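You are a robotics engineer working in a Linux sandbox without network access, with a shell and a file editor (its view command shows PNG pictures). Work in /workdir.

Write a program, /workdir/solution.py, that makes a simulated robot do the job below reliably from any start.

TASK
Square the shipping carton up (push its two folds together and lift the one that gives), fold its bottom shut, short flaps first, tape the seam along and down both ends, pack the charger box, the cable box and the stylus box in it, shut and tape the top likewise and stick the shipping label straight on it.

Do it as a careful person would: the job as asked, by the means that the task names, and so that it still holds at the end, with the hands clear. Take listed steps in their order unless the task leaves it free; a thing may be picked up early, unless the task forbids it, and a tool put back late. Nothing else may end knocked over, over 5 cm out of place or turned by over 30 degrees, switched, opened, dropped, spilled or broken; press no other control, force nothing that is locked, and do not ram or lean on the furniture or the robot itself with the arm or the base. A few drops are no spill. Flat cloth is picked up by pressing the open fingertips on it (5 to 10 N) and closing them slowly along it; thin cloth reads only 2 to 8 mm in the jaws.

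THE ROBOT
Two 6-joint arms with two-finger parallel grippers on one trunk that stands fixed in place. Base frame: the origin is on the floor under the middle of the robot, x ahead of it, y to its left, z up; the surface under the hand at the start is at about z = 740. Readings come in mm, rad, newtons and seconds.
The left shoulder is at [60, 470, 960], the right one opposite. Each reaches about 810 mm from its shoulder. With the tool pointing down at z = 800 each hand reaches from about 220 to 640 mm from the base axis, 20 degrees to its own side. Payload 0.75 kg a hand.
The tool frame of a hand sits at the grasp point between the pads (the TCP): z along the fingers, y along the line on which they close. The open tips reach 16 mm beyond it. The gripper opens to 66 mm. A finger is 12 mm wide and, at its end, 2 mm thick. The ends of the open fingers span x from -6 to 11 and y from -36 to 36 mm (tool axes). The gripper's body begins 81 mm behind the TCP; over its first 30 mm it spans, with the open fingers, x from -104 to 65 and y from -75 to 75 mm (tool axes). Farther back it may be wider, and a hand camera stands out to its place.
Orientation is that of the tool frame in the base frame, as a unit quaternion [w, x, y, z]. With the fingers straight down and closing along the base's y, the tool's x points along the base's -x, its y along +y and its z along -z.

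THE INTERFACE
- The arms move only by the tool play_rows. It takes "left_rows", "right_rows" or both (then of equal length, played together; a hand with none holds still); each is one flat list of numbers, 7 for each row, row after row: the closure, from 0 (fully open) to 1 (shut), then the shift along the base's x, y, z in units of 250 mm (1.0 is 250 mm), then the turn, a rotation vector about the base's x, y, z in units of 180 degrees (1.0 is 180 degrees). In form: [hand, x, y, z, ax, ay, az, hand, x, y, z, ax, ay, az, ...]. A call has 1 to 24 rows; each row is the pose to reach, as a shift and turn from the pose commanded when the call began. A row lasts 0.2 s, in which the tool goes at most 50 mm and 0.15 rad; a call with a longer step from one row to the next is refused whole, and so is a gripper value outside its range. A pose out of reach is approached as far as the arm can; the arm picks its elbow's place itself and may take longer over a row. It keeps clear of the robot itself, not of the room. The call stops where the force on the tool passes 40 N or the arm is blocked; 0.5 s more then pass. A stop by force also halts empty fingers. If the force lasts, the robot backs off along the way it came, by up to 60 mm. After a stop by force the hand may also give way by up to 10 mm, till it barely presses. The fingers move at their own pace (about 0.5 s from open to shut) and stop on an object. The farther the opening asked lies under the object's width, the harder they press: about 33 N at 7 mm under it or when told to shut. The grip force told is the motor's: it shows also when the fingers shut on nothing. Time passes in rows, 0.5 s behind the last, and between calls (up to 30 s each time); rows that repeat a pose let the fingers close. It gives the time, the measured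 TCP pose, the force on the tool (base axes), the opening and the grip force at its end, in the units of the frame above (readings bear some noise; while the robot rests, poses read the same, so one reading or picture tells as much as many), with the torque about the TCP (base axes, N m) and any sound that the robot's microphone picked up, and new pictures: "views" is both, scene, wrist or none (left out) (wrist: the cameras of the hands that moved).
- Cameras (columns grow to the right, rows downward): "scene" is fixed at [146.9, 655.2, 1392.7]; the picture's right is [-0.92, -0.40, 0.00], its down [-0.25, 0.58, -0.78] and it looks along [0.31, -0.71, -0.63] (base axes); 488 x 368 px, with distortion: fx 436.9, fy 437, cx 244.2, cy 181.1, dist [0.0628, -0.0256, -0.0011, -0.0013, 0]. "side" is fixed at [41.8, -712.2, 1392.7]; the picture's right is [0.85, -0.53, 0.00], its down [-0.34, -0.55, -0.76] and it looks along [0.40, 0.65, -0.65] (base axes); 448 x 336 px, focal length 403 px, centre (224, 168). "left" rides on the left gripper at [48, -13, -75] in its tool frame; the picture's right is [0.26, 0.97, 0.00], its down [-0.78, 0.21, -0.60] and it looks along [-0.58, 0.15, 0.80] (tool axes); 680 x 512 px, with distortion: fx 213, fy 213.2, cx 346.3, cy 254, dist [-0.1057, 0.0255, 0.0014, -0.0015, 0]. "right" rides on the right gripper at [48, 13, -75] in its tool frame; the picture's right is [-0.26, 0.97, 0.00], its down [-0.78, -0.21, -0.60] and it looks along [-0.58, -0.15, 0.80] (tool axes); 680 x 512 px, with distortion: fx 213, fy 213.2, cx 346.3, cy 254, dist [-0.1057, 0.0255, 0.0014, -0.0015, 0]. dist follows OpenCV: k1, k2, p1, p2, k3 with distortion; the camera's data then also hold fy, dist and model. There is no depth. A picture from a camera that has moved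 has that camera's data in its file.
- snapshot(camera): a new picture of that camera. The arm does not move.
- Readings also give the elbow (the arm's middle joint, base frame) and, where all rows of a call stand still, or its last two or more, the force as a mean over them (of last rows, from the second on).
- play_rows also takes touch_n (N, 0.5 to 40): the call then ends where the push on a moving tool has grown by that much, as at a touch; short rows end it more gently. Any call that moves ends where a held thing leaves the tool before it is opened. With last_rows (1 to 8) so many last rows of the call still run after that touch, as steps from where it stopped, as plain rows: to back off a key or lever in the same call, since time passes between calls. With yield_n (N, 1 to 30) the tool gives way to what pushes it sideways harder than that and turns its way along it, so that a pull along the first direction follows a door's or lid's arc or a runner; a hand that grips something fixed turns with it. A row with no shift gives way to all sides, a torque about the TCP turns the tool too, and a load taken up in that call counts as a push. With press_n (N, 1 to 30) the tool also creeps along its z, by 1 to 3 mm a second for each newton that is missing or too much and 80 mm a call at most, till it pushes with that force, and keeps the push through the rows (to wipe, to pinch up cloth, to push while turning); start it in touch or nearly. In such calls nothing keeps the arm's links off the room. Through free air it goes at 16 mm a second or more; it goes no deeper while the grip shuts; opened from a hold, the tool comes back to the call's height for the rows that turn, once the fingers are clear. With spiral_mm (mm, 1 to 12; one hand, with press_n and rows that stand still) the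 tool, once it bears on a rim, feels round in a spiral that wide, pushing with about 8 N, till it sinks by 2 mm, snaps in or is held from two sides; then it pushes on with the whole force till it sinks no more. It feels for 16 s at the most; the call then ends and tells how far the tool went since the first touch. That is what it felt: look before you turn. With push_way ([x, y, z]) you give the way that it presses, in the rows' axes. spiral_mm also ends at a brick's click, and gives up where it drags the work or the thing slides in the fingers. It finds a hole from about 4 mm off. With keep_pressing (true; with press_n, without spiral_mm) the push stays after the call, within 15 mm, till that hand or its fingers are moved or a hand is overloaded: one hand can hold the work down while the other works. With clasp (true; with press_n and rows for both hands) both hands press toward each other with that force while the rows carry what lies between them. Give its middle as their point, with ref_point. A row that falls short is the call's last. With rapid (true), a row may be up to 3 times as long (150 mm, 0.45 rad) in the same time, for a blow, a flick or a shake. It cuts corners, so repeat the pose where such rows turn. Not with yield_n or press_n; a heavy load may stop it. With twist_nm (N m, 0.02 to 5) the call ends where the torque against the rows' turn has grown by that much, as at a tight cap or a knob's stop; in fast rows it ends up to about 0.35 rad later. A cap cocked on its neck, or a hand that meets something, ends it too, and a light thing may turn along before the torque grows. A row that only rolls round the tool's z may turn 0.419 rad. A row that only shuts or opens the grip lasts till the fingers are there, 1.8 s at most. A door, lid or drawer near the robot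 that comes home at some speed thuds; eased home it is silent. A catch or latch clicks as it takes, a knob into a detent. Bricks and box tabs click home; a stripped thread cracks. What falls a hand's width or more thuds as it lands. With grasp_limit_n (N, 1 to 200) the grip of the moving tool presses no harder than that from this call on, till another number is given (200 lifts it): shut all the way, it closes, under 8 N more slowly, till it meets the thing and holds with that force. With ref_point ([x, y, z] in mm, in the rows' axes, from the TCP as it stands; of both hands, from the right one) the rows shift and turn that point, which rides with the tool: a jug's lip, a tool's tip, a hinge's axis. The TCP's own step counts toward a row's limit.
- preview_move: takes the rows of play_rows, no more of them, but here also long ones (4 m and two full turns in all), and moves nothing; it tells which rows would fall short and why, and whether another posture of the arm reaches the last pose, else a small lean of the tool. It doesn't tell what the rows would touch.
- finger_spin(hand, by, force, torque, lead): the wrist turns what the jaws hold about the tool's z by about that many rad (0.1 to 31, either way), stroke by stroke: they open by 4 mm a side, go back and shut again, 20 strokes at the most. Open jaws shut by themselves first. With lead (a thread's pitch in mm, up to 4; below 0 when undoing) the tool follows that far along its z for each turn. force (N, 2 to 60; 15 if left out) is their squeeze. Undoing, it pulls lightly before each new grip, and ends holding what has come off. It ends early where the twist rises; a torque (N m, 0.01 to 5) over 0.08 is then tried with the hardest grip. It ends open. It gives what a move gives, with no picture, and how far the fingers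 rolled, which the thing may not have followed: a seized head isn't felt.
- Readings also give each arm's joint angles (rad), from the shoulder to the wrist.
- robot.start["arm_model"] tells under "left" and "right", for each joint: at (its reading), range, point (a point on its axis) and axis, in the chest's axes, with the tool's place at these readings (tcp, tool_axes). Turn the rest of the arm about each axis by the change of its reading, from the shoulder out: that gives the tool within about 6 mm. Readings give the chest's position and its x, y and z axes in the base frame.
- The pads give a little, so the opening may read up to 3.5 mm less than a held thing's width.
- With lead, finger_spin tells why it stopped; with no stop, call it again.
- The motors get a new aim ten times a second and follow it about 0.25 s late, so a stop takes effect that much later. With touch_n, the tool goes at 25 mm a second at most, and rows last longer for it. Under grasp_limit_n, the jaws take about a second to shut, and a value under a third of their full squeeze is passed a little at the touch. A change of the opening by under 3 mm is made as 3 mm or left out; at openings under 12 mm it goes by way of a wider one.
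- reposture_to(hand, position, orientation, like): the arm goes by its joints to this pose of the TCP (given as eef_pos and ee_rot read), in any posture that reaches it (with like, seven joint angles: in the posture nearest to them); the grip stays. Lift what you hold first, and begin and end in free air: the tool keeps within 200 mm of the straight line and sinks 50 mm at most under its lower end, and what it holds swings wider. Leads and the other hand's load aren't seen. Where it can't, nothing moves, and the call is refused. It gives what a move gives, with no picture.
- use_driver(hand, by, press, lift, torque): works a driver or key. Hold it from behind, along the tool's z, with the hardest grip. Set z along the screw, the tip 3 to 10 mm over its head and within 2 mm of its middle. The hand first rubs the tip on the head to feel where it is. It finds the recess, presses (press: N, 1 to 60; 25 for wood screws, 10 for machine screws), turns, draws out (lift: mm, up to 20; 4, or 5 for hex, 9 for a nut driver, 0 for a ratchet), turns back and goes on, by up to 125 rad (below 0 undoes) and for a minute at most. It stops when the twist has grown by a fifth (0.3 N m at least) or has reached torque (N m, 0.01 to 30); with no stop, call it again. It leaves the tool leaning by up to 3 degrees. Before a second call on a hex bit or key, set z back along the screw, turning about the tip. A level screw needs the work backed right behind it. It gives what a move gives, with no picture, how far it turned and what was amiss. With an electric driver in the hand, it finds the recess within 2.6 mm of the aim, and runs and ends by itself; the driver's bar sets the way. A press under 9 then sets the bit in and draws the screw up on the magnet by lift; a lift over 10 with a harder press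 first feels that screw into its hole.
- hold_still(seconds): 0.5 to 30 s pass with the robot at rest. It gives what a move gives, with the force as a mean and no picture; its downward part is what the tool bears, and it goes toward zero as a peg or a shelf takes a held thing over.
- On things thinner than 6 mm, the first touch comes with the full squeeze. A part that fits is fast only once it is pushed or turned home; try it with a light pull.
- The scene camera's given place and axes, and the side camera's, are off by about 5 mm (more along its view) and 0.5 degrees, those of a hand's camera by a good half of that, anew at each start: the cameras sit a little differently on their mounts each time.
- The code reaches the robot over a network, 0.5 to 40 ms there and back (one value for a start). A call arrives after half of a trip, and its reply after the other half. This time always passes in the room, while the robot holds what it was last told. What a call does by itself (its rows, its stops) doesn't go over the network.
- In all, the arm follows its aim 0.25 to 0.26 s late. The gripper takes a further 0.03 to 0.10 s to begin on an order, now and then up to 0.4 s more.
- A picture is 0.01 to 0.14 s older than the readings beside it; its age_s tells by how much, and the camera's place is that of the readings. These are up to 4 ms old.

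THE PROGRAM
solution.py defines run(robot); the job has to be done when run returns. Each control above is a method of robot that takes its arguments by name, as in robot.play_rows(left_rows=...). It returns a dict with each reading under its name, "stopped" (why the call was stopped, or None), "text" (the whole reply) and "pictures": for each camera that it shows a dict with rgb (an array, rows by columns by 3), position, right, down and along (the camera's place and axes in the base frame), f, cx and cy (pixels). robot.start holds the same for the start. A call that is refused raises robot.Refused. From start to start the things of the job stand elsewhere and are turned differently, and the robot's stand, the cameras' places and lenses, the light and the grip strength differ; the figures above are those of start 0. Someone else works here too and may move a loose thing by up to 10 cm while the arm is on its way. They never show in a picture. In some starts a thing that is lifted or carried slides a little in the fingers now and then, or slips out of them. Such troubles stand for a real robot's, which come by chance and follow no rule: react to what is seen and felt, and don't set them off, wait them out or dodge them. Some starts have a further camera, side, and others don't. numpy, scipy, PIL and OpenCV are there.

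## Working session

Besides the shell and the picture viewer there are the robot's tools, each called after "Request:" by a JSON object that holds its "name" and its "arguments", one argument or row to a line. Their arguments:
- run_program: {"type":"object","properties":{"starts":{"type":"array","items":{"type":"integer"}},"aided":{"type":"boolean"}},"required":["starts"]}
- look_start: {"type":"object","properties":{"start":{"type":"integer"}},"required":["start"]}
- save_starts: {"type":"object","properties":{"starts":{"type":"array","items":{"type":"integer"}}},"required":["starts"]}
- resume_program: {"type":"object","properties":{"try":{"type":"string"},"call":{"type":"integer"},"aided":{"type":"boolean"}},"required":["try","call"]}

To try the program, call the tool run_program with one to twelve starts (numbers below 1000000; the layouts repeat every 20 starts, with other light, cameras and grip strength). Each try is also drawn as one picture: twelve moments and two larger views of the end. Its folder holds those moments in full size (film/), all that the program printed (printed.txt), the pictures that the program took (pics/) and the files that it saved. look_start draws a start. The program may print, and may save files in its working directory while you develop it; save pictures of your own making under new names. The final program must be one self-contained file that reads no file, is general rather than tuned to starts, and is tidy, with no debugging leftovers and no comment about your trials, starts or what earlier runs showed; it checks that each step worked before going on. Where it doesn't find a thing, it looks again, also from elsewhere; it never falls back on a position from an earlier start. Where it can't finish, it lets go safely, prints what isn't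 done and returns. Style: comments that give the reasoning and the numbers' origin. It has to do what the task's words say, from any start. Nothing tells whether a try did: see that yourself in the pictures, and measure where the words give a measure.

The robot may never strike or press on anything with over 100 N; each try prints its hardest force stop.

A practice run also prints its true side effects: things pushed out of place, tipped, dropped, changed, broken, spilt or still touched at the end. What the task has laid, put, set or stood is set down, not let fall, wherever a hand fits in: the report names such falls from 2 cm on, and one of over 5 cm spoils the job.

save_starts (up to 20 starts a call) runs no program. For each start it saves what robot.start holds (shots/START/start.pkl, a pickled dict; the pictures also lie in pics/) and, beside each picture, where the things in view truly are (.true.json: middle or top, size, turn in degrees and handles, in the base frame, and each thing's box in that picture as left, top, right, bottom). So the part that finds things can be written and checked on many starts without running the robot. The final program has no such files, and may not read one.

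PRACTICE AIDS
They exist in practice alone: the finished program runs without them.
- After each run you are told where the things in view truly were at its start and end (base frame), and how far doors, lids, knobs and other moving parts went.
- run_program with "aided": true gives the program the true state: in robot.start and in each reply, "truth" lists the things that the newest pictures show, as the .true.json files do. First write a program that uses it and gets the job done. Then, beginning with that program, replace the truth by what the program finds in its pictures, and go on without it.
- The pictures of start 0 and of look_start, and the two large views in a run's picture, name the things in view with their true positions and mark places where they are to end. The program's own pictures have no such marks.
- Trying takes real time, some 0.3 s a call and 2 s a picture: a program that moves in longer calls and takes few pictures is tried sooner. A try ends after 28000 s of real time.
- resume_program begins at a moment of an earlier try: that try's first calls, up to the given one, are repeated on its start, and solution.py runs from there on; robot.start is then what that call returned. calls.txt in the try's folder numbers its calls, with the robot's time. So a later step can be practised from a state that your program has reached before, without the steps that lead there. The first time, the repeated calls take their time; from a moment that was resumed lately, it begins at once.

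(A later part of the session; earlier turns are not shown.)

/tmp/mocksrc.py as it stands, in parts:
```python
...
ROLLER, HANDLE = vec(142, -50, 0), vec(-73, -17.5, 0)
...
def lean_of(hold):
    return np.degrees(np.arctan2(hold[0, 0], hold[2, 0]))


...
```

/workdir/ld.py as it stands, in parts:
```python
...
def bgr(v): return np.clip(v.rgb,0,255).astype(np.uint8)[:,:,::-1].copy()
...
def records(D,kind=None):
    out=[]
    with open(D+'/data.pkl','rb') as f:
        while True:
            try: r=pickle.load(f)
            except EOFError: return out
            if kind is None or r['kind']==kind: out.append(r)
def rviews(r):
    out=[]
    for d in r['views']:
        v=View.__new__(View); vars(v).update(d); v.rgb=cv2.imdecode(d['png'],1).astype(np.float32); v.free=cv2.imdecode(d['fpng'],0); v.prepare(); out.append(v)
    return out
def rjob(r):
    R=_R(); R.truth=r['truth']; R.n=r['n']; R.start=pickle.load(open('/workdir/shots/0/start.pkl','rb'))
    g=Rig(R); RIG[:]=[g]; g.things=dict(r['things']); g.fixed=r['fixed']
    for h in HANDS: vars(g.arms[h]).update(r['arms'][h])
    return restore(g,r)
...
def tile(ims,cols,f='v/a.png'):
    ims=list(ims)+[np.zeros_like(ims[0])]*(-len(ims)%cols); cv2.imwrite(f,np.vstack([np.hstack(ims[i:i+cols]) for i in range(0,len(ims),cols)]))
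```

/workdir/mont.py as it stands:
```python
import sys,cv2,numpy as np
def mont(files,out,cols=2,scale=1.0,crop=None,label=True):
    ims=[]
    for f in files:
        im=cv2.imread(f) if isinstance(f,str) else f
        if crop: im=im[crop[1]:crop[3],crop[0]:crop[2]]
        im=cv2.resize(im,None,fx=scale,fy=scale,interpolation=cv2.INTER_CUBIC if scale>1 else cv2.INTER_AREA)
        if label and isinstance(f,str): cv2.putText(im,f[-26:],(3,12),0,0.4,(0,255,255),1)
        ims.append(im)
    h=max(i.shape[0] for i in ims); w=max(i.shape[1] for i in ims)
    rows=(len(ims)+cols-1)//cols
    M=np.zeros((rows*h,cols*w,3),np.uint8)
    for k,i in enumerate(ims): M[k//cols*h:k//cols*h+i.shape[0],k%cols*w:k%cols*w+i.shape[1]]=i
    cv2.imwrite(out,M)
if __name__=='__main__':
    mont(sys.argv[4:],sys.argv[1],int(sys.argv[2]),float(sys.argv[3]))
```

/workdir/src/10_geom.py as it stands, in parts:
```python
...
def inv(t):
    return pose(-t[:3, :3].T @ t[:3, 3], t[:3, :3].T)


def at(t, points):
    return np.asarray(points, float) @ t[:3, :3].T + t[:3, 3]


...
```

```bash
cd /workdir && cat src/70_form.py
```

```text
# --------------------------------------------------------- squaring the carton

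def lying(flat):
    """The squared carton's frame where the flat one lay: its front wall stays on the table."""
    return flat @ shift(0, 75, WIDE / 2 + BOARD) @ turn(EY, -90)


def pin_runs(flat):
    """The left hand's shut tips come down beside the left fold and slide into its notch."""
    return [[flat @ tipped(p, heading, dip, roll) for p in ((0, 195, 80), (0, 191, 0.5), (0, 185, 0.5))]
            for heading in (-90, -70, -110) for dip in (45, 49) for roll in (90, -90)]


def scoop(flat, side, angle, inward=0.0, up=0.0):
    """The right hand's lower fingertip in the right fold's notch, the right wall raised by this angle."""
    a, radius = np.radians(angle), np.interp(angle, (70, 90), (150, 146))
    tip = (0, -36 - radius * np.cos(a) + inward, 3.7 + radius * np.sin(a) + up)
    return flat @ tipped(tip, 90, np.interp(angle, (0, 90, 135), (62, 39.5, 66.5)), 90 * side, (4, -33 * side, 16))


def scoop_runs(flat, start=2):
    return [[scoop(flat, side, start, -14, 70)] + [scoop(flat, side, angle) for angle in np.linspace(start, 134, 6)]
            for side in (1, -1)]


def flap_hold(carton, dip, aside, s):
    """The right hand's pinch on the far flap."""
    return (carton.flap(FAR) @ shift(0, 0, 58) @ turn(EY, dip) @ turn(EX, aside) @ aim((0, 0, 0), -EZ, s * EX)
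            @ pose(-vec(*CONTACT)))


def lift_runs(frame, site, skew=0.0, height=STANDING):
    """The right hand pinches the lying carton's upper flap and stands the carton up, its middle at this height."""
    steps = np.linspace(0, 1, 10)
    way = [blend(frame, moved(site, height * EZ), s) for s in steps]
    for step, a in zip(way, steps * np.pi / 2):
        step[2, 3] = TABLE + height * np.sin(a) + (WIDE / 2 + 1) * np.cos(a)
    # The flap has play in the fingers, so the hand leads by 16 degrees to get the carton over its dead centre.
    runs = [[flap_hold(Carton(f, skew), lead, aside, side) for f, lead in zip(way + way[-1:], [16] * 10 + [0])]
            for aside in (-10, 0, 10, 30) for side in (1, -1)]
    return [[run[0] @ shift(0, 0, -45)] + run + [moved(run[-1], 35 * EZ)] for run in runs]


def zones(flat, site):
    """The parts of the table that the squaring and the later work need."""
    return [block(flat, (290, 400, 100)), block(flat, (190, 640, 100)), block(site, (270, 480, 100))]


def drag(job, goal):
    """Slide the flat carton with both fingertips of the right hand pressed on it."""
    rig, flat = job.rig, job.flat
    holds = [aim((0, y, 10), turn(EX, lean)[:3, :3] @ -EZ, s * EX) @ shift(0, 0, -16)
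             for y in (-30, -60) for lean in (0, 20) for s in (1, -1)]
    rig.grip({"right": 66})
    hold = holds[rig.approach("right", [[moved(flat @ h, 60 * EZ), flat @ h, goal @ h] for h in holds], ("carton", "table"))]
    rig.move({"right": [moved(flat @ hold, 10 * EZ), moved(flat @ hold, -5 * EZ)]}, 60)
    rig.line({"right": moved(goal @ hold, -5 * EZ)}, 60)
    rig.move({"right": moved(rig.arms["right"].goal, 70 * EZ)})
    job.lay_flat(goal)


def open_up(job, start):
    """Push the folds together and lift the right one, from the angle at which the right wall stands. The creases
    spring back by about 45 degrees, so the wall is taken on to 134 degrees, which is as far as it goes."""
    rig, flat, (left, right) = job.rig, job.flat, job.rig.arms.values()

    def pin(inward, up=-6):
        return flat @ shift(0, -inward, up) @ inv(flat) @ touching

    def tip():
        return at(inv(flat) @ right.tool, (4, -33 * side, 16))

    def apart():
        return np.linalg.norm((at(inv(flat) @ left.tool, (4, 0, 16)) - tip())[1:])

    def gives(height):
        """The fold's edge is 7 mm high, and only a push near its hinge starts the walls apart."""
        rig.move({"left": [pin(1)] * 2, "right": [scoop(flat, side, 2, -9, 5), scoop(flat, side, 2, -4)]}, 50)
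        rig.settle("right")
        up = 0
        for _ in range(10):
            rig.move({"right": scoop(flat, side, 2, 1, up)}, blocked=True)
            if abs(height - tip()[2]) < 0.5:
                break
            up += height - tip()[2]
        # 20 and 9 mm of overlap make about 19 N.
        rig.move({"left": pin(9), "right": scoop(flat, side, 2, 20, up)}, 40, blocked=True)
        before = apart(); print('   pushed', tip(), 'up %.1f apart %.1f' % (up, before))
        if before < 360:
            return False
        rising = [scoop(flat, side, angle, inward) for angle, inward in ((5, 20), (10, 19), (16, 16), (23, 13))]
        free = rig.line({"right": rising}, 40); print('   lifted', tip(), 'apart %.1f' % apart()); st('23')
        # At 23 degrees the folds are 7 mm nearer; a carton that only rose as a plank keeps its length.
        if free and 3.5 < before - apart() < 14:
            return True
        rig.move({"left": [pin(1)] * 2, "right": [scoop(flat, side, 10, 4), scoop(flat, side, 2, -3)]}, 40)
        return False

    rig.grip({"left": 0, "right": 66}, grasp_limit_n=FIRM)
    runs = pin_runs(flat)
    above, beside, touching = runs[rig.approach("left", runs, ("carton", "flaps", "table"), -3)]
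    rig.move({"left": [beside, pin(-6)]})
    side = (1, -1)[rig.approach("right", scoop_runs(flat, start), ("carton", "flaps", "table", "arm"), -3)]
    if start > 12:
        rig.move({"left": pin(3), "right": scoop(flat, side, start, -10)})
        rig.settle("right")
        rig.move({"right": scoop(flat, side, start, 8)}, 40)
    elif not any(gives(height) for height in (9.3, 10.6, 8.0)):
        raise Failed("the fold does not give")
    angles = np.linspace(max(start + 5, 30), 90, 7)
    rig.move({"left": [pin(3)] * 7, "right": [scoop(flat, side, angle, 7) for angle in angles]}, 50); st('90')
    rig.move({"left": [pin(-15, 3), pin(-30, 20), pin(-150, 130)]})
    rig.move({"right": [scoop(flat, side, angle, 5) for angle in (100, 110, 120, 128, 134)]}, 50, rest=20); st("134")
    rig.move({"right": [scoop(flat, side, angle, 5) for angle in range(130, 79, -10)] + [scoop(flat, side, 75, -50, 30)]}, 70)
    job.set_carton(Carton(lying(flat), -8))


def stand_up(job):
    rig, height = job.rig, TOP if job.upright else STANDING
    park(rig, "left")
    runs = lift_runs(job.carton.frame, job.site, job.carton.skew, height)
    rig.grip({"right": 24})
    run = runs[rig.approach("right", runs, ("carton", "flaps"))]
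    rig.move({"right": run[1]})
    rig.settle("right")
    rig.grip({"right": 0})
    rig.move({"right": run[2:-1]})
    rig.grip({"right": 24})
    rig.move({"right": run[-1]})
    job.carton.frame = moved(job.site, height * EZ)
    job.set_carton(job.carton)


def true_up(job):
    """The right hand draws the carton to the site by its far flap, and the left one pushes the near wall till the
    corners are right: friction in the creases keeps the walls wherever they are put, some 12 degrees about square."""
    rig, carton = job.rig, job.carton
    far = Carton(moved(job.site, (carton.frame[2, 3] - TABLE) * EZ)).wall(FAR)

    def placed(skew):
        there = Carton(far @ inv(Carton(np.eye(4), skew).wall(FAR)), skew)
        there.flaps = carton.flaps
        return there

    runs = [[hold @ shift(0, 0, -50), hold, flap_hold(placed(carton.skew), 0, aside, s)]
            for aside in (10, 30) for s in (1, -1) for hold in [flap_hold(carton, 0, aside, s)]]
    rig.grip({"left": 0, "right": 40})
    _, hold, there = runs[rig.approach("right", runs, ("carton", "flaps"))]
    rig.move({"right": hold})
    rig.grip({"right": 0})
    rig.move({"right": there}, 60)
    rig.settle("right")
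    job.set_carton(placed(carton.skew))
    if carton.skew < -2:
        runs = [[tipped(at(placed(skew).wall(LEFT), (BOARD / 2 + 2, 52, 20)), yaw_of(job.site) - 80, dip, roll, (2, 0, 14))
                 for skew in (carton.skew - 14, 1)] for dip in (25, 35, 45) for roll in (0, 90, -90, 180)]
        clear, square_ = runs[rig.approach("left", runs, ("carton", "flaps"))]
        rig.move({"left": [square_, square_, clear]}, 50)
    rig.grip({"right": 16})
    rig.move({"right": there @ shift(0, 0, -50)})
    job.set_carton(placed(0))


# ------------------------------------------------------------------ the flaps

def pushers(carton, side, angles):
    """Runs in which the fingertips follow a flap through these angles, on the face that they push."""
    inward = angles[-1] > angles[0]
    headings, dips = {LEFT: ((-90,), (35, 45, 55)), RIGHT: ((90,), (45, 55)),
                      NEAR: ((-70, -55) if inward else (-95, -80), (35, 45)),
                      FAR: ((100, 115, 135) if inward else (85, 70), (45, 55, 65))}[side]
    rolls = (0, 180) if side % 2 else (0, 90, -90, 180)
    # The long flaps are pushed toward their left ends, where the left hand reaches.
    along = 0 if side % 2 else 45 if inward else 25
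    face = (BOARD / 2 + 2, 0, 55) if inward else (-BOARD / 2 - 2, 0, 60)
    runs = [[tipped(at(carton.flap(side, angle=a), face) + along * carton.frame[:3, 1],
                    yaw_of(carton.frame) + carton.skew + heading, dip, roll, (2, 0, 14)) for a in angles]
            for heading, dip, roll in itertools.product(headings, dips, rolls)]
    return [[moved(run[0], 45 * EZ)] + run for run in runs]


def push_flaps(job, sides, angle, rest, dwell=1):
    """Two opposite flaps at once, so that the light carton stays put. They come to rest at about rest degrees.
    At the ends the jaws are open, which keeps the carton from turning away."""
    rig, carton, ends = job.rig, job.carton, LEFT in sides
    now = carton.flaps[UPPER_FLAPS, list(sides)]
    angles = np.linspace(now.min() - 15 if angle > 0 else now.max() + 20, angle, 14)
    rig.grip(dict.fromkeys(HANDS, 66 * ends))
    job.set_carton(carton, sides)
    runs = {}
    for hand, side in zip(HANDS, sides):
        options = pushers(carton, side, angles)
        runs[hand] = options[rig.approach(hand, options, ("carton", "flaps", "worked flaps", "arm"), -8)]
    rig.move({hand: run[1] for hand, run in runs.items()})
    rig.move({hand: run[2:] for hand, run in runs.items()}, 70)
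    if angle > 0:
        rig.insist(*HANDS)
    cs(carton,'pushed',job.upright)
    rig.robot.hold_still(seconds=dwell)
    back = int(np.argmin(np.abs(angles - (rest - 25 * np.sign(angle))))) + 1
    rig.move({hand: run[:back - 1:-1] + [moved(run[back], 60 * EZ)] for hand, run in runs.items()}, 90)
    carton.flaps[UPPER_FLAPS, list(sides)] = rest
    job.set_carton(carton)


def crease(job, side, opening):
    """Pinch a short flap against its wall from above. Card keeps some 60 % of a fold, and a short flap that
    stands up jams the long ones, so it has to go to about 150 degrees once."""
    rig, carton = job.rig, job.carton
    park(rig, "left")
    start = carton.flaps[UPPER_FLAPS, side] - 15
    # The inner fingertip follows the flap's arc, so that it need not slide; the outer one clears the wall.
    tips = [at(inv(carton.wall(side)) @ carton.flap(side, angle=a), (BOARD / 2, 0, 50))
            for a in np.linspace(min(start, 60), 140, 8)]
    runs = [[carton.wall(side) @ pose(p) @ turn(EY, -lean) @ aim((0, 0, 0), -EZ, s * EX) @ shift(-2, s * 32, -15)
             for p in [tips[0] + 50 * EZ] + tips] for lean in (0, 10) for s in (1, -1)]
    rig.grip({"right": 62})
    run = runs[rig.approach("right", runs, ("carton", "flaps"))]
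    rig.move({"right": run[1:]}, 80); cs(carton,'down',job.upright)
    rig.grip({"right": opening}); cs(carton,'pinched',job.upright)
    rig.robot.hold_still(seconds=12)
    rig.grip({"right": 62})
    rig.move({"right": run[:3:-1] + [moved(run[4], 70 * EZ)]}, 80)
    carton.flaps[UPPER_FLAPS, side] = 90
    job.set_carton(carton)


def astray(job):
    """Is the carton skew, or too far from the site for the hands?"""
    off = inv(job.site) @ job.carton.frame
    return job.carton.skew < -3.5 or np.hypot(*off[:2, 3]) > 20 or abs(yaw_of(off)) > 6


def fold_shut(job):
    """Short flaps first, then the long ones, which stay half shut."""
    rig, opening = job.rig, {LEFT: 25, RIGHT: 25}
    for _ in range(12):
        sight_carton(job)
        flaps = job.carton.flaps[UPPER_FLAPS]
        side = min((LEFT, RIGHT), key=lambda k: flaps[k])
        if min(flaps[NEAR], flaps[FAR]) > 40 and flaps[side] > 70:
            return
        if astray(job):
            true_up(job)
        elif flaps[side] < 85 and max(flaps[NEAR], flaps[FAR]) > 4:
            push_flaps(job, (NEAR, FAR), -35, -8)
        elif flaps[side] < 35:
            push_flaps(job, (LEFT, RIGHT), 96, 52, dwell=2)
        elif flaps[side] < 85:
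            crease(job, side, opening[side])
            opening[side] = max(opening[side] - 6, 13)
        else:
            push_flaps(job, (NEAR, FAR), 90, 50, dwell=4)
    raise Failed("the flaps are not folded in")


def splay(job):
    """Bend the long flaps outward, since the hand's body is as wide as the carton."""
    for angle in (-54, -62, -70, None):
        sight_carton(job)
        if job.carton.flaps[UPPER_FLAPS, [NEAR, FAR]].max() < -17:
            return
        if angle:
            push_flaps(job, (NEAR, FAR), angle, 0.58 * (angle + 11), dwell=2)
    raise Failed("the long flaps do not stay open")


# ------------------------------------------------------------ turning it over

def pin_down(job, point, headings=(-25, -45, -65)):
    """The left hand's shut tips press on this point of the carton's frame, so that the table's friction holds it.
    The wrist is the softer the flatter the hand lies; these overlaps make about 15 N."""
    rig, point = job.rig, at(job.carton.frame, point)
    runs = [[tipped(point + z * EZ, heading, dip, roll) for z in (50, -overlap)]
            for heading in headings for dip, overlap in ((35, 30), (45, 24), (55, 17)) for roll in (0, 90)]
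    rig.grip({"left": 0})
    rig.move({"left": runs[rig.approach("left", runs, ("carton", "flaps"), -5)][1]}, 60)


def lift_off(job):
    job.rig.move({"left": moved(job.rig.arms["left"].goal, 90 * EZ)})


def let_go(job):
    lift_off(job)
    park(job.rig, "left")


def tipping_runs(carton, end):
    """The right hand pinches the near lower flap by its right end and lays the carton on its far wall."""
    way = [blend(carton.frame, end, s) for s in np.linspace(0, 1, 10)]
    for step, a in zip(way, np.linspace(0, np.pi / 2, 10)):
        step[2, 3] = TABLE + STANDING * np.cos(a) + (WIDE / 2 + BOARD) * np.sin(a)
    runs = [[step @ tipped((-(WIDE + BOARD) / 2, 17 - LONG / 2, 32 - STANDING), 90, dip, 0, CONTACT) for step in way]
            for dip in (30, 35, 40)]
    return [[run[0] @ shift(0, 0, -45)] + run + [run[-1] @ shift(0, 0, -45)] for run in runs]


def lay_down(job):
    """Only the fingers' pads hold card; their tips slide on it. So the carton is turned by a flap, in two quarter
    turns. The inner finger has to push the short flap aside, and the left hand holds the carton while it goes in and out."""
    rig = job.rig
    pin_down(job, (-58, 75, TOP))
    sight_carton(job, ["right"])
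    # Turned a little to the right, the lying carton offers its flap where the wrist clears the shoulder.
    end = moved(job.site, vec(55, 0, WIDE / 2 + BOARD)) @ turn(EZ, -15) @ turn(EY, 90)
    runs = tipping_runs(job.carton, end)
    rig.grip({"right": 24})
    run = runs[rig.approach("right", runs, ("carton", "flaps"))]
    rig.move({"right": run[1]}, 40)
    rig.insist("right"); cs(job.carton,'in')
    rig.grip({"right": 0}); cs(job.carton,'pinched')
    let_go(job)
    rig.move({"right": run[2:-1]}, 70); st('tip')
    carton = Carton(end @ turn(EY, 180), -job.carton.skew)
    carton.flaps[LOWER_FLAPS] = 90
    job.upright = True
    job.set_carton(carton)
    pin_down(job, (WIDE / 2 + BOARD, 85, 0)); st('pinned')
    rig.grip({"right": 14}); st('open')
    rig.move({"right": run[-1]}, 60); st('out')
    let_go(job)


def turn_over(job):
    lay_down(job)
    sight_carton(job)
    stand_up(job)
```

```bash
cd /workdir && cat src/80_tape.py exp/h.py exp/go.py ld.py mock.py mk20
```

```text
# ----------------------------------------------------------------- the taping
# The gun's frame, as it lies: origin in the middle of its outline, x toward the roller, z up.

ROLLER, HANDLE = vec(142, -50, 0), vec(-73, -17.5, 0)
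GUN_BALLS = np.array([(38, 10, 0, 60), (143, -47, -12, 14), (143, -47, 12, 14), (100, -20, 0, 30),
                      (-140, -17, 0, 20), (-110, -17, 0, 20), (-80, -17, 0, 20)], float)
TOP, END = RIM[FAR] + BOARD / 2, LONG / 2 + BOARD
# The gun can turn about the line between the fingertips. The arm reaches the whole track with the gun
# upright and the fingers leaning 40 to 60 degrees from it.
LEAN = 50


def raised(gun, elevation, lean):
    """The tool at the handle of a gun that is raised about its roller's end."""
    grip = at(turn(EY, elevation, (150, 0, -29)), HANDLE)
    return gun @ tipped(grip, 0, 90 - lean, 0, CONTACT)


def lean_of(hold):
    return np.degrees(np.arctan2(hold[0, 0], hold[2, 0]))


def set_hold(job, hold):
    job.hold = hold
    job.rig.arms["right"].load = np.c_[at(hold, GUN_BALLS[:, :3]), GUN_BALLS[:, 3]]


def take_gun(job):
    """Grip the handle from above and lift it; the gun turns in the fingers till it hangs."""
    rig = job.rig
    rig.grip({"right": 50}, grasp_limit_n=FIRM)
    for _ in range(3):
        before = job.gun
        rig.approach("right", [[moved(raised(before, 0, 0), z * EZ) for z in (90, 0)]], ("gun", "table"), -5)
        sight_gun(job)
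        if gap(before, job.gun)[0] < 20:
            break
    grip = raised(job.gun, 0, 0)
    rig.move({"right": [moved(grip, z * EZ) for z in (90, 35)]})
    rig.settle("right")
    rig.move({"right": grip}, 60)
    rig.settle("right")
    rig.grip({"right": 0})
    del rig.things["gun"]
    rig.move({"right": [moved(grip, 100 * EZ), grip @ shift(0, 0, -280) @ turn(EY, -15)]})
    set_hold(job, inv(raised(np.eye(4), 60, 0)) @ turn(EY, 60, (150, 0, -29)))
    hang(job)


def hang(job):
    """Tilt the hand and ease the grip by stages, so that the gun sinks toward plumb without swinging through.
    At 10 N it stops some 10 degrees short; at 7 N it would slide."""
    rig, wanted = job.rig, LEAN - 8 * job.upright
    tilt = wanted + 7
    for _ in range(6):
        rig.move({"right": tipped((job.site[0, 3] + 10, -500, TABLE + 300), 0, 90 - tilt, 0, CONTACT)})
        for limit in (22, 15, 10.5, FIRM):
            rig.grip({"right": 0}, rest=2, grasp_limit_n=limit)
        sight_hold(job)
        lack = wanted - lean_of(job.hold)
        if abs(lack) < 10:
            return
        tilt = np.clip(tilt + 0.7 * lack, 20, 80)
    raise Failed("the tape gun does not hang right")


def return_gun(job):
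    rig = job.rig
    steps = [(70, 60), (60, 54), (45, 42), (30, 28), (15, 12), (5, 3), (0, 0)]
    run = [moved(raised(job.gun, *steps[0]), 50 * EZ)] + [raised(job.gun, *step) for step in steps]
    rig.move({"right": [tipped((job.site[0, 3] + 10, -500, TABLE + 330), 0, 90 - LEAN, 0, CONTACT), run[0]]})
    rig.settle("right")
    rig.move({"right": run[1:]}, 70)
    rig.grip({"right": 50})
    rig.arms["right"].load = np.zeros((0, 4))
    rig.move({"right": moved(run[-1], 90 * EZ)})
    job.put_gun(job.gun)


def track(job, y, z, tilt, twist=0):
    """The tool pose that has the roller's axle over the seam at y, z above the top; the tape trails to the left.
    At tilt 0 the gun is upright; more leans its handle to the right. A twist of the hand about the handle
    presses the roller to the right."""
    return (job.carton.frame @ shift(0, y, TOP + z) @ turn(EX, tilt) @ pose(rot=np.column_stack([-EZ, EY, EX]))
            @ pose(-ROLLER) @ turn(EZ, -twist, HANDLE) @ inv(job.hold))


def roller_at(job):
    return at(inv(job.carton.frame) @ job.rig.arms["right"].tool @ job.hold, ROLLER) - TOP * EZ


def heard(job, sound):
    return sound in (job.rig.reply.get("heard") or "")


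def roll(job, steps, speed=45):
    """Go through (y, z, tilt) steps; True if tape was heard coming off the roll."""
    job.rig.move({"right": [track(job, *step) for step in steps]}, speed)
    watch_gun(job, steps[-1])
    return heard(job, "rip")


def steer(job, y, z, tilt):
    """Bring the roller, free of the carton, to a place: the gun has play in the fingers and the tape pulls.
    Gives what has to be added to the command."""
    extra = np.zeros(3)
    for _ in range(4):
        job.rig.move({"right": moved(track(job, y, z, tilt), job.carton.frame[:3, :3] @ extra)}, 80)
        sight_hold(job)
        watch_gun(job, ('steer', y, z, tilt))
        lack = vec(0, y, z) - roller_at(job)
        if np.abs(lack).max() < 4:
            break
        extra += job.carton.frame[:3, :3].T @ (job.rig.arms["right"].goal[:3, 3] - job.rig.arms["right"].tool[:3, 3]) - extra
    return extra


def hold_flaps(job):
    """The left hand's open fingertips press both long flaps shut, near the left end."""
    rig = job.rig
    runs = [[job.carton.frame @ tipped((0, 70, TOP + z), -90, dip, roll_) for z in (75, 0)]
            for dip in (40, 45) for roll_ in (0, 180)]
    rig.grip({"left": 66})
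    shut = runs[rig.approach("left", runs, ("carton", "flaps"))][1]
    # The wrist is soft: 22 mm of overlap make about 10 N.
    rig.move({"left": moved(shut, -22 * EZ)}, 60)
    job.carton.flaps[UPPER_FLAPS, [NEAR, FAR]] = 90
    job.set_carton(job.carton)


def along_top(job, start, tilt):
    """The tape's drag keeps the roller some 30 mm behind the hand, so the last stretch goes by sight."""
    roll(job, np.linspace((start, -4, tilt), (-END + 4, -4, 10), 4)[1:])
    sight_hold(job)
    roll(job, [(-END - 2, -4, 10)])


def down_right_end(job):
    roll(job, [(-END - 10, 18, 15), *np.linspace((-END - 24, 14, 25), (-END - 26, 4, 78), 7)], 80)
    _, dy, dz = steer(job, -END - 21, -4, 78)
    roll(job, [(-END + 2 + dy, -4 + dz, 78)])
    roll(job, [(-END + 2 + dy, -50 + dz, 78)])
    # The tape parts when the gun is tipped and drawn away.
    for away in (130, 170, 210):
        roll(job, [(-END - away, -45, 40)], 70)
        if heard(job, "snap"):
            break
    roll(job, [(-END - 110, 60, 20)], 100)


def up_left_end(job):
    roll(job, [(0, 60, 0), (END + 40, 35, 0)], 120)
    _, dy, dz = steer(job, END + 32, -48, 0)
    pin_down(job, (-58, 75, TOP), (-20, -30))
    for twist in range(6, 25, 3):
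        if roll(job, [(END + 8 + dy, -48 + dz, 0, twist)]):
            break
    roll(job, [(END + 8 + dy, -48 + dz, 0, twist + 2), (END + 8 + dy, -4 + dz, 0, twist + 2)])
    roll(job, [(END + 8 + dy, 15 + dz, 0, twist + 2), (END - 8 + dy, 15 + dz, 0, twist)])
    roll(job, [(END - 8 + dy, -4, 0, twist - 3)])
    sight_carton(job, ())


def tape(job):
    """A first strip from the middle frees the left hand; the second runs from end wall to end wall."""
    rig = job.rig
    park(rig, "left")
    take_gun(job)
    sight_carton(job, ["left"])
    hold_flaps(job)
    roll(job, [(-END - 60, 90, 25), (0, 45, 25)], 120)
    steer(job, 0, 30, 25)
    roll(job, [(0, -4, 25)])
    along_top(job, 0, 25)
    down_right_end(job)
    let_go(job)
    sight_carton(job, ["left"])
    park(rig, "left")
    up_left_end(job)
    along_top(job, END - 40, 0)
    lift_off(job)
    hold_flaps(job)
    down_right_end(job)
    let_go(job)
    return_gun(job)
    sight_carton(job)

import pickle,sys,json,time
np.set_printoptions(precision=1,suppress=True,linewidth=200)
class Rec:
    def __init__(s,robot): s.robot=robot; s.start=robot.start; s.log=[]; s.n=0; s.truth={}; s.upd(robot.start); s.Refused=robot.Refused
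    def upd(s,r):
        for t in r.get('truth') or []:
            o=s.truth.get(t['name'])
            if o and RIG and t['name'] in('shipping carton','red tape gun','shipping label','label feeder','leaflet',*BOXES) and np.linalg.norm(np.subtract(t['centre'],o['centre']))>15 and abs(t['centre'][2]-o['centre'][2])<3 and 'right_eef_pos' in r and min(r['left_opening'],r['right_opening'])>-1 and min(np.linalg.norm(np.subtract(r[h+'_eef_pos'],t['centre'])) for h in HANDS)>(0 if t['name']!='shipping carton' else 0) and t['foot_top_z'][0]<745+75*('label' in t['name']): print('  #%d SLID'%s.n,t['name'],o['centre'],o['yaw'],'->',t['centre'],t['yaw'],'since',o['n'])
            s.truth[t['name']]=dict(t,n=s.n)
    def __getattr__(s,k):
        def f(**a):
            r=getattr(s.robot,k)(**a); s.n+=1; s.upd(r); d=dict(r); d.pop('pictures',None); d['n']=s.n; d['call']=k
            if RIG: d['err']={h:RIG[0].arms[h].error.copy() for h in HANDS}
            s.log.append(d)
            if r.get('stopped'): print('  #%d STOP'%s.n,r['stopped'])
            for l in r['text'].split('\n'):
                if ('reach' in l or not l.startswith(('t:','heard','left','right','chest','truth','stopped','stops so far'))) and l.strip() and k!='snapshot': print('  #%d'%s.n,l[:200])
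            return r
        return f
RIG=[]
def DOWN(*p): return aim(p,-EZ,EY)
def st(tag=''):
    g=RIG[0]; T=g.robot.truth; o='#%d %s'%(g.robot.n,tag)
    for h in HANDS:
        a=g.arms[h]; e=offset(a.goal,a.tool); o+=f" {h[0]}{a.tool[:3,3].round().astype(int)} e{e[:3].round().astype(int)} F{a.force.round().astype(int)} w{a.width:.0f}"
    c=T.get('shipping carton'); P='shipping carton '
    w=lambda n: '%d'%T[P+n]['now']+('' if T[P+n]['n']==g.robot.n else '?') if P+n in T else '-'
    if c: o+=f" C {np.array(c['centre']).astype(int)} y{c['yaw']:.0f} t{c['tilt']}{'' if c['n']==g.robot.n else '?'} wall {w('left wall')},{w('right wall')}"+''.join(' '+e[0]+':'+','.join(w(s+' '+e+' flap') for s in('left','right','front','back')) for e in('bottom','top'))
    print(o)
def snap(*cams):
    for c in cams or ('scene',): RIG[0].robot.snapshot(camera=c)
def save(**k):
    g=RIG[0]; pickle.dump(dict(k,arms={h:dict(vars(g.arms[h])) for h in HANDS},things=g.things,fixed=g.fixed,n=g.robot.n+BASE[0],truth=g.robot.truth),open('state_%d.pkl'%(g.robot.n+BASE[0]),'wb')); print('saved at',g.robot.n+BASE[0])
BASE=[0]
def run(robot):
    R=Rec(robot); R.start=dict(R.start,pictures=R.start.get('pictures') or {}); g=Rig(R); RIG.append(g); so=sys.stdout; sys.stdout=open('out.txt','w'); S={}
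    if STATE:
        S=pickle.loads(STATE); g.things=S['things']; g.fixed=S.get('fixed',g.fixed); BASE[0]=S['n']
        for k,t in S['truth'].items(): R.truth.setdefault(k,dict(t,n=-1))
        for h in HANDS:
            vars(g.arms[h]).update(S['arms'][h])
            if 'trim' in S['arms'][h]: del g.arms[h].trim; g.arms[h].sent=g.arms[h].command(g.arms[h].q)
    try: main(g,S)
    except Exception:
        import traceback; traceback.print_exc(file=sys.stdout); print('EXC',file=so)
    finally: sys.stdout.close(); sys.stdout=so; pickle.dump(R.log,open('log.pkl','wb'))
def tpose(name):
    t=RIG[0].robot.truth[name]; return flat_pose(t['centre'][0],t['centre'][1],t['yaw'],t['centre'][2])
def direction(heading,dip): return (turn(EZ,heading)@turn(EY,dip))[:3,0]
def sr(tag=''):
    g=RIG[0]; a=g.arms['right']; e=offset(a.goal,a.tool); print(f"#{g.robot.n} {tag} r{a.tool[:3,3].round().astype(int)} e{e[:3].round().astype(int)} {np.degrees(e[3:]).round()} F{a.force.round().astype(int)} w{a.width:.1f}")
def flat_now():
    return tpose('shipping carton')@turn(EZ,90)@shift(0,-75,-2)
NAMES={NEAR:'front',FAR:'back',LEFT:'left',RIGHT:'right'}
def true_carton(guess,flipped=False,back=1):
    "fit the carton to the truth of the newest reply"
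    R=RIG[0].robot; T={k[16:]:t for k,t in R.truth.items() if k.startswith('shipping carton') and t['n']>R.n-back}
    names={NEAR:'back',FAR:'front',LEFT:'left',RIGHT:'right'} if flipped else NAMES; ends=('top','bottom') if flipped else('bottom','top')
    c=Carton(guess.frame,guess.skew); c.flaps=guess.flaps.copy(); pts=[]
    for k,n in names.items():
        w='' if n=='front' else n+' wall'
        if w in T:
            pts.append((k,None,T[w]['centre']))
            if w: c.skew=(90-T[w]['now'] if n=='back' else T[w]['now']-90)
        for e in(0,1):
            f='%s %s flap'%(n,ends[e])
            if f in T: c.flaps[e,k]=T[f]['now']; pts.append((k,e,T[f]['centre']))
    def res(d):
        c.frame=nudged(guess.frame,d)
        return np.concatenate([(c.wall(k) if e is None else c.flap(k,e)@shift(0,0,38))[:3,3]-p for k,e,p in pts]+[d[3:]*3])
    fit=optimize.least_squares(res,np.zeros(6)); r=res(fit.x); c.misfit=np.abs(r).max()
    return c
def cs(c,tag='',flipped=False,back=1):
    g=RIG[0]; c=true_carton(c,flipped,back); o='#%d %s'%(g.robot.n,tag)
    for h in HANDS:
        a=g.arms[h]; e=offset(a.goal,a.tool); o+=f" {h[0]} e{e[:3].round().astype(int)} F{a.force.round().astype(int)}"
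    print(o,'C',c.frame[:3,3].round().astype(int),np.degrees(rotvec(c.frame)).round().astype(int),'skew %.0f'%c.skew,c.flaps.round().astype(int).tolist(),'mf%.0f'%c.misfit); return c
def true_gun():
    t=RIG[0].robot.truth['red tape gun']; c=np.array(t['centre'],float); h=np.array(t['handles'][0],float); d=unit(c-h)
    z=unit(np.cross(d,RIG[0].arms['right'].tool[:3,1])); x=turn(z,-10.6)[:3,:3]@d; R=np.column_stack([x,np.cross(z,x),z])
    return pose((c+h-R@(-93.5,-17.5,0))/2,R)
def ts(c,tag='',flipped=False):
    g=RIG[0]; heard=g.reply.get('heard'); c=true_carton(c,flipped); G=inv(c.frame)@true_gun(); a=g.arms['right']; e=offset(a.goal,a.tool)
    print('#%d'%g.robot.n,tag,'roller',(at(G,(142,-50,0))-(0,0,52.25)).round(),'phi %.0f lean %.0f'%(np.degrees(np.arctan2(G[1,0],-G[2,0])),np.degrees(np.arcsin(G[0,0]))),'play %.0f'%np.degrees(np.arcsin((inv(a.tool)@true_gun())[1,0])),'e',e[:3].round(),'C',c.frame[:2,3].round(),round(yaw_of(c.frame)),heard or '')
    return c
def checkpoint(job,k):
    g=job.rig; d={a:b for a,b in vars(job).items() if a not in('rig','boxes','carton')}
    save(step=k,job=d,boxes={n:vars(b) for n,b in job.boxes.items()},carton=vars(job.carton) if hasattr(job,'carton') else None)
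def restore(g,S):
    job=Job(g)
    if S:
        vars(job).update(S['job'])
        for n,b in S['boxes'].items(): vars(job.boxes[n]).update(b)
        if S['carton']: job.carton=Carton(None); vars(job.carton).update(S['carton'])
    return job
def main(g,S):
    job=restore(g,S)
    if S: snap()
    for k in range(S.get('step',0),LAST):
        t=time.process_time(); print('==',k,STEPS[k][0]); STEPS[k][1](job); print('   cpu %.0f'%(time.process_time()-t),end=' '); checkpoint(job,k+1)
    snap()
import glob,pickle,json,os
for f in sorted(glob.glob('/workdir/src/[1-5]*.py'))+([] if os.environ.get('REAL') else ['/workdir/exp/aid.py'])+sorted(glob.glob('/workdir/src/[6-9]*.py')): exec(compile(open(f).read(),f,'exec'))
from mont import mont
np.set_printoptions(precision=2,suppress=True,linewidth=200)
def last(k=1): return sorted(glob.glob('runs/*'))[-k]
def rpose(r,h):
    w,x,y,z=r[h+'_ee_rot']; return pose(r[h+'_eef_pos'],Rotation.from_quat([x,y,z,w]).as_matrix())
def q6(r,h): return np.array(r[h+'_joint angles'])[[0,1,3,4,5,6]]
def things(s):
    T={}
    for f in glob.glob(f'shots/{s}/pics/*.true.json'):
        for t in json.load(open(f))['things']: T[t['name']]=t
    return T
def load(D): return pickle.load(open(D+'/log.pkl','rb'))
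def plane(v,T,u0,u1,v0,v1,s=2,grid=20,gain=1.0):
    "picture of the plane z=0 of frame T; columns = T's x, rows = T's y"
    X,Y=np.meshgrid(np.arange(u0,u1,1/s),np.arange(v0,v1,1/s)); P=at(T,np.dstack([X,Y,0*X]))
    im=np.clip(v.sample(v.rgb,v.project(P))*gain,0,255).astype(np.uint8)[:,:,::-1].copy()
    if grid:
        for x in range(-1000,1000,grid):
            if u0<x<u1: im[::3,int((x-u0)*s)]=(0,255,255); cv2.putText(im,str(x),(int((x-u0)*s)+1,10),0,.33,(0,0,255),1)
            if v0<x<v1: im[int((x-v0)*s),::3]=(0,255,255); cv2.putText(im,str(x),(0,int((x-v0)*s)-1),0,.33,(0,0,255),1)
    return im
def views(f):
    out=[]
    for d in pickle.load(open(f,'rb')):
        v=View.__new__(View); vars(v).update(d); out.append(v)
    return out
def bgr(v): return np.clip(v.rgb,0,255).astype(np.uint8)[:,:,::-1].copy()
exec(open('/workdir/exp/h.py').read().replace('precision=1','precision=1'))
class _R: pass
def replay(D,n):
    "Rig-like state at reply n of run D"
    L=load(D); R=_R(); R.truth={}; R.n=n
    for d in L[:n]:
        for t in d.get('truth') or []: R.truth[t['name']]=dict(t,n=d['n'])
        if 'left_eef_pos' in d: R.start=d
    g=Rig(R); RIG[:]=[g]
    for h in HANDS: g.arms[h].error=L[n-1]['err'][h]
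    return g
exec(open('/workdir/exp/go.py').read())
def offline(f):
    S=pickle.load(open(f,'rb')); R=_R(); R.truth=S['truth']; R.n=0; R.start=pickle.load(open('/workdir/shots/0/start.pkl','rb'))
    g=Rig(R); RIG[:]=[g]; g.things=S['things']
    for h in HANDS: vars(g.arms[h]).update(S['arms'][h])
    return restore(g,S)
def records(D,kind=None):
    out=[]
    with open(D+'/data.pkl','rb') as f:
        while True:
            try: r=pickle.load(f)
            except EOFError: return out
            if kind is None or r['kind']==kind: out.append(r)
def rviews(r):
    out=[]
    for d in r['views']:
        v=View.__new__(View); vars(v).update(d); v.rgb=cv2.imdecode(d['png'],1).astype(np.float32); v.free=cv2.imdecode(d['fpng'],0); v.prepare(); out.append(v)
    return out
def rjob(r):
    R=_R(); R.truth=r['truth']; R.n=r['n']; R.start=pickle.load(open('/workdir/shots/0/start.pkl','rb'))
    g=Rig(R); RIG[:]=[g]; g.things=dict(r['things']); g.fixed=r['fixed']
    for h in HANDS: vars(g.arms[h]).update(r['arms'][h])
    return restore(g,r)
def survey_dir(s): return sorted(glob.glob('/workdir/runs/07[789]_start%d'%s))[-1]
def drift(D):
    "calibrated frame <- true frame"
    r=next(iter(records(D,'survey'))); t=r['truth']['shipping carton']; F=flat_pose(*t['centre'][:2],t['yaw'])@turn(EZ,90)@shift(0,-74,0)
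    return r['job']['flat']@inv(F)
def overlay(v,segs,img=None,size=300,colour=(0,255,0),pad=12,n=12):
    "crop round the segments, with dots on them"
    P=edge_points(segs,n)[0]; px=v.project(P); ok=px[:,0]>-500
    if ok.sum()<3: return np.zeros((size,size,3),np.uint8)
    px=px[ok]; H,W=v.rgb.shape[:2]; lo=np.maximum(px.min(0),0); hi=np.minimum(px.max(0),(W,H)); c=(lo+hi)/2; r=max((hi-lo).max()/2+pad,10); k=size/2/r
    im=cv2.warpAffine(bgr(v) if img is None else img,np.array([[k,0,size/2-k*c[0]],[0,k,size/2-k*c[1]]]),(size,size),flags=cv2.INTER_LINEAR)
    for p in (px-c)*k+size/2: cv2.circle(im,(int(round(p[0])),int(round(p[1]))),1,colour,-1)
    return im
def tile(ims,cols,f='v/a.png'):
    ims=list(ims)+[np.zeros_like(ims[0])]*(-len(ims)%cols); cv2.imwrite(f,np.vstack([np.hstack(ims[i:i+cols]) for i in range(0,len(ims),cols)]))
"offline kinematic dry run: python3 mock.py [layouts]"
import glob,pickle,json,sys,time,io,contextlib,traceback
src=''.join(open(f).read() for f in sorted(glob.glob('/workdir/src/[1-4]*.py'))+['/workdir/exp/aid.py']+sorted(glob.glob('/workdir/src/[6-9]*.py')))
src=src.replace('if before < 360:','if False:').replace('if free and 3.5 < before - apart() < 14:','if True:').replace('abs(arm.width - box.size[1] + 2) < 5','True')
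open('/tmp/mocksrc.py','w').write(src); exec(compile(src,'/tmp/mocksrc.py','exec'))
np.set_printoptions(precision=1,suppress=True,linewidth=200)
def things(s): return pickle.load(open('/workdir/layouts.pkl','rb'))[s]
class Bot:
    n=0
    def hold_still(s,**k): pass
def send(self,commands,rest=0,**o):
    self.robot.n+=1
    for h in commands:
        a=self.arms[h]; a.joints=a.q; a.reading=forward(h,a.q); a.width=a.opening
        r=self.room(h,a.q,('carton','flaps','worked flaps','table','gun','label','feeder',*BOXES))
        if r<WORST[0]: WORST[:]=r,h,traceback.extract_stack()[-4:-1][0].name
    self.reply={'stopped':None,'heard':'rip snap'}; return True
def reposture(self,h,q):
    a=self.arms[h]; a.joints=a.q=q; a.reading=forward(h,q); return True
Rig.send=send; Rig.reposture=reposture; Rig.settle=lambda *a,**k:None
WORST=[99]
nop=lambda *a,**k:None
st=cs=watch_gun=watch_label=look_round=look=record=sight_gun=sight_held_label=nop
def tp(T,n): t=T[n]; return flat_pose(t['centre'][0],t['centre'][1],t['yaw'],t['centre'][2])
def sight_box(*a): return True
def sight_held_box(job,hand,box,grasp): return grasp
def sight_flat(job): park(job.rig,'left'); gaze(job.rig,'right',job.flat[:3,3],(0,20),(80,),330,(0,180))
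def sight_carton(job,hands=HANDS): carton_views(job,hands)
def sight_hold(job):
    l=LEAN-8*job.upright+DL; set_hold(job,inv(raised(np.eye(4),90,l))@turn(EY,90,(150,0,-29)))
def sight_label(job,move=True):
    if move: gaze(job.rig,'left',job.label[:3,3],(-20,-50),(65,),170,(0,180,90,-90))
DL=0
def setup(s):
    T=things(s); R=Bot(); R.start=pickle.load(open(f'/workdir/shots/{s}/start.pkl','rb')); g=Rig(R); job=Job(g)
    F=tp(T,'shipping carton')@turn(EZ,90)@shift(0,-74,0); F[2,3]=TABLE; job.lay_flat(F)
    for b in job.boxes.values(): job.put(b,tp(T,b.name))
    job.put_gun(tp(T,'red tape gun')@shift(0,2,0)); job.put_label(tp(T,'shipping label')@turn(EZ,90))
    F=tp(T,'leaflet'); F[2,3]=TABLE; job.put_leaflet(F)
    job.front=min(F[0,3]-490,min(b.balls()[:,0].min()-15 for b in job.boxes.values())); job.left_edge=300
    for h in HANDS: park(g,h)
    return job
if __name__=='__main__':
  for s in map(int,sys.argv[1:]) if sys.argv[1:] else range(20):
    out=io.StringIO(); t=time.time(); msg='ok'; name='setup'; W=[]
    with contextlib.redirect_stdout(out):
        try:
            job=setup(s)
            for name,f in STEPS[1:]:
                WORST[:]=[99]; print('==',name); f(job)
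                if WORST[0]<8: W.append('%s %.0f %s %s'%(name,*WORST))
        except Exception as e: msg='%s: %r in %s'%(name,e,[f.name for f in traceback.extract_tb(e.__traceback__)][1:]); traceback.print_exc(file=sys.stdout)
    open('/tmp/mock%d.txt'%s,'w').write(out.getvalue())
    print(s,'%.0fs'%(time.time()-t),msg,W,flush=True)
#!/bin/bash
cd /workdir; export OMP_NUM_THREADS=1 OPENBLAS_NUM_THREADS=1
python3 mock.py 0 1 2 3 4 5 6 7 8 9 > /tmp/m1.txt 2>&1 & sleep 1; python3 mock.py 10 11 12 13 14 15 16 17 18 19 > /tmp/m2.txt 2>&1; wait; cat /tmp/m1.txt /tmp/m2.txt | cut -c1-250
```

```bash
cd /workdir && cat > /tmp/a.py <<'E'
import sys; sys.path.insert(0,'/workdir')
from ld import *
R=records('runs/077_start0','hold'); print(len(R))
ims=[]
for r in R[::2][:9]:
    job=rjob(r); v=rviews(r)[1]; H=inv(job.rig.arms['right'].tool)@r['true']
    print(r['n'],v.name,round(lean_of(H)),at(H,HANDLE),at(inv(r['true']),v.camera[:3,3]))
    ims.append(cv2.resize(bgr(v),(510,384)))
tile(ims,3)
E
python3 /tmp/a.py
```

```text
13
276 right 43 [10.1  3.2  9.4] [-107.6   -9.8  -79. ]
295 right 43 [12.6  4.  10.9] [-110.8  -10.2  -77.9]
309 right 44 [14.1  1.2 14. ] [-111.5   -8.3  -79.8]
332 right 43 [11.1  3.5  9.4] [-107.9  -11.8  -78.6]
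355 right 46 [13.   3.4 10.9] [-106.3   -9.5  -79.9]
368 right 46 [19.2  1.3 17.6] [-115.4   -9.2  -80.1]
378 right 46 [19.5  0.6 17.7] [-116.    -8.9  -80. ]
```

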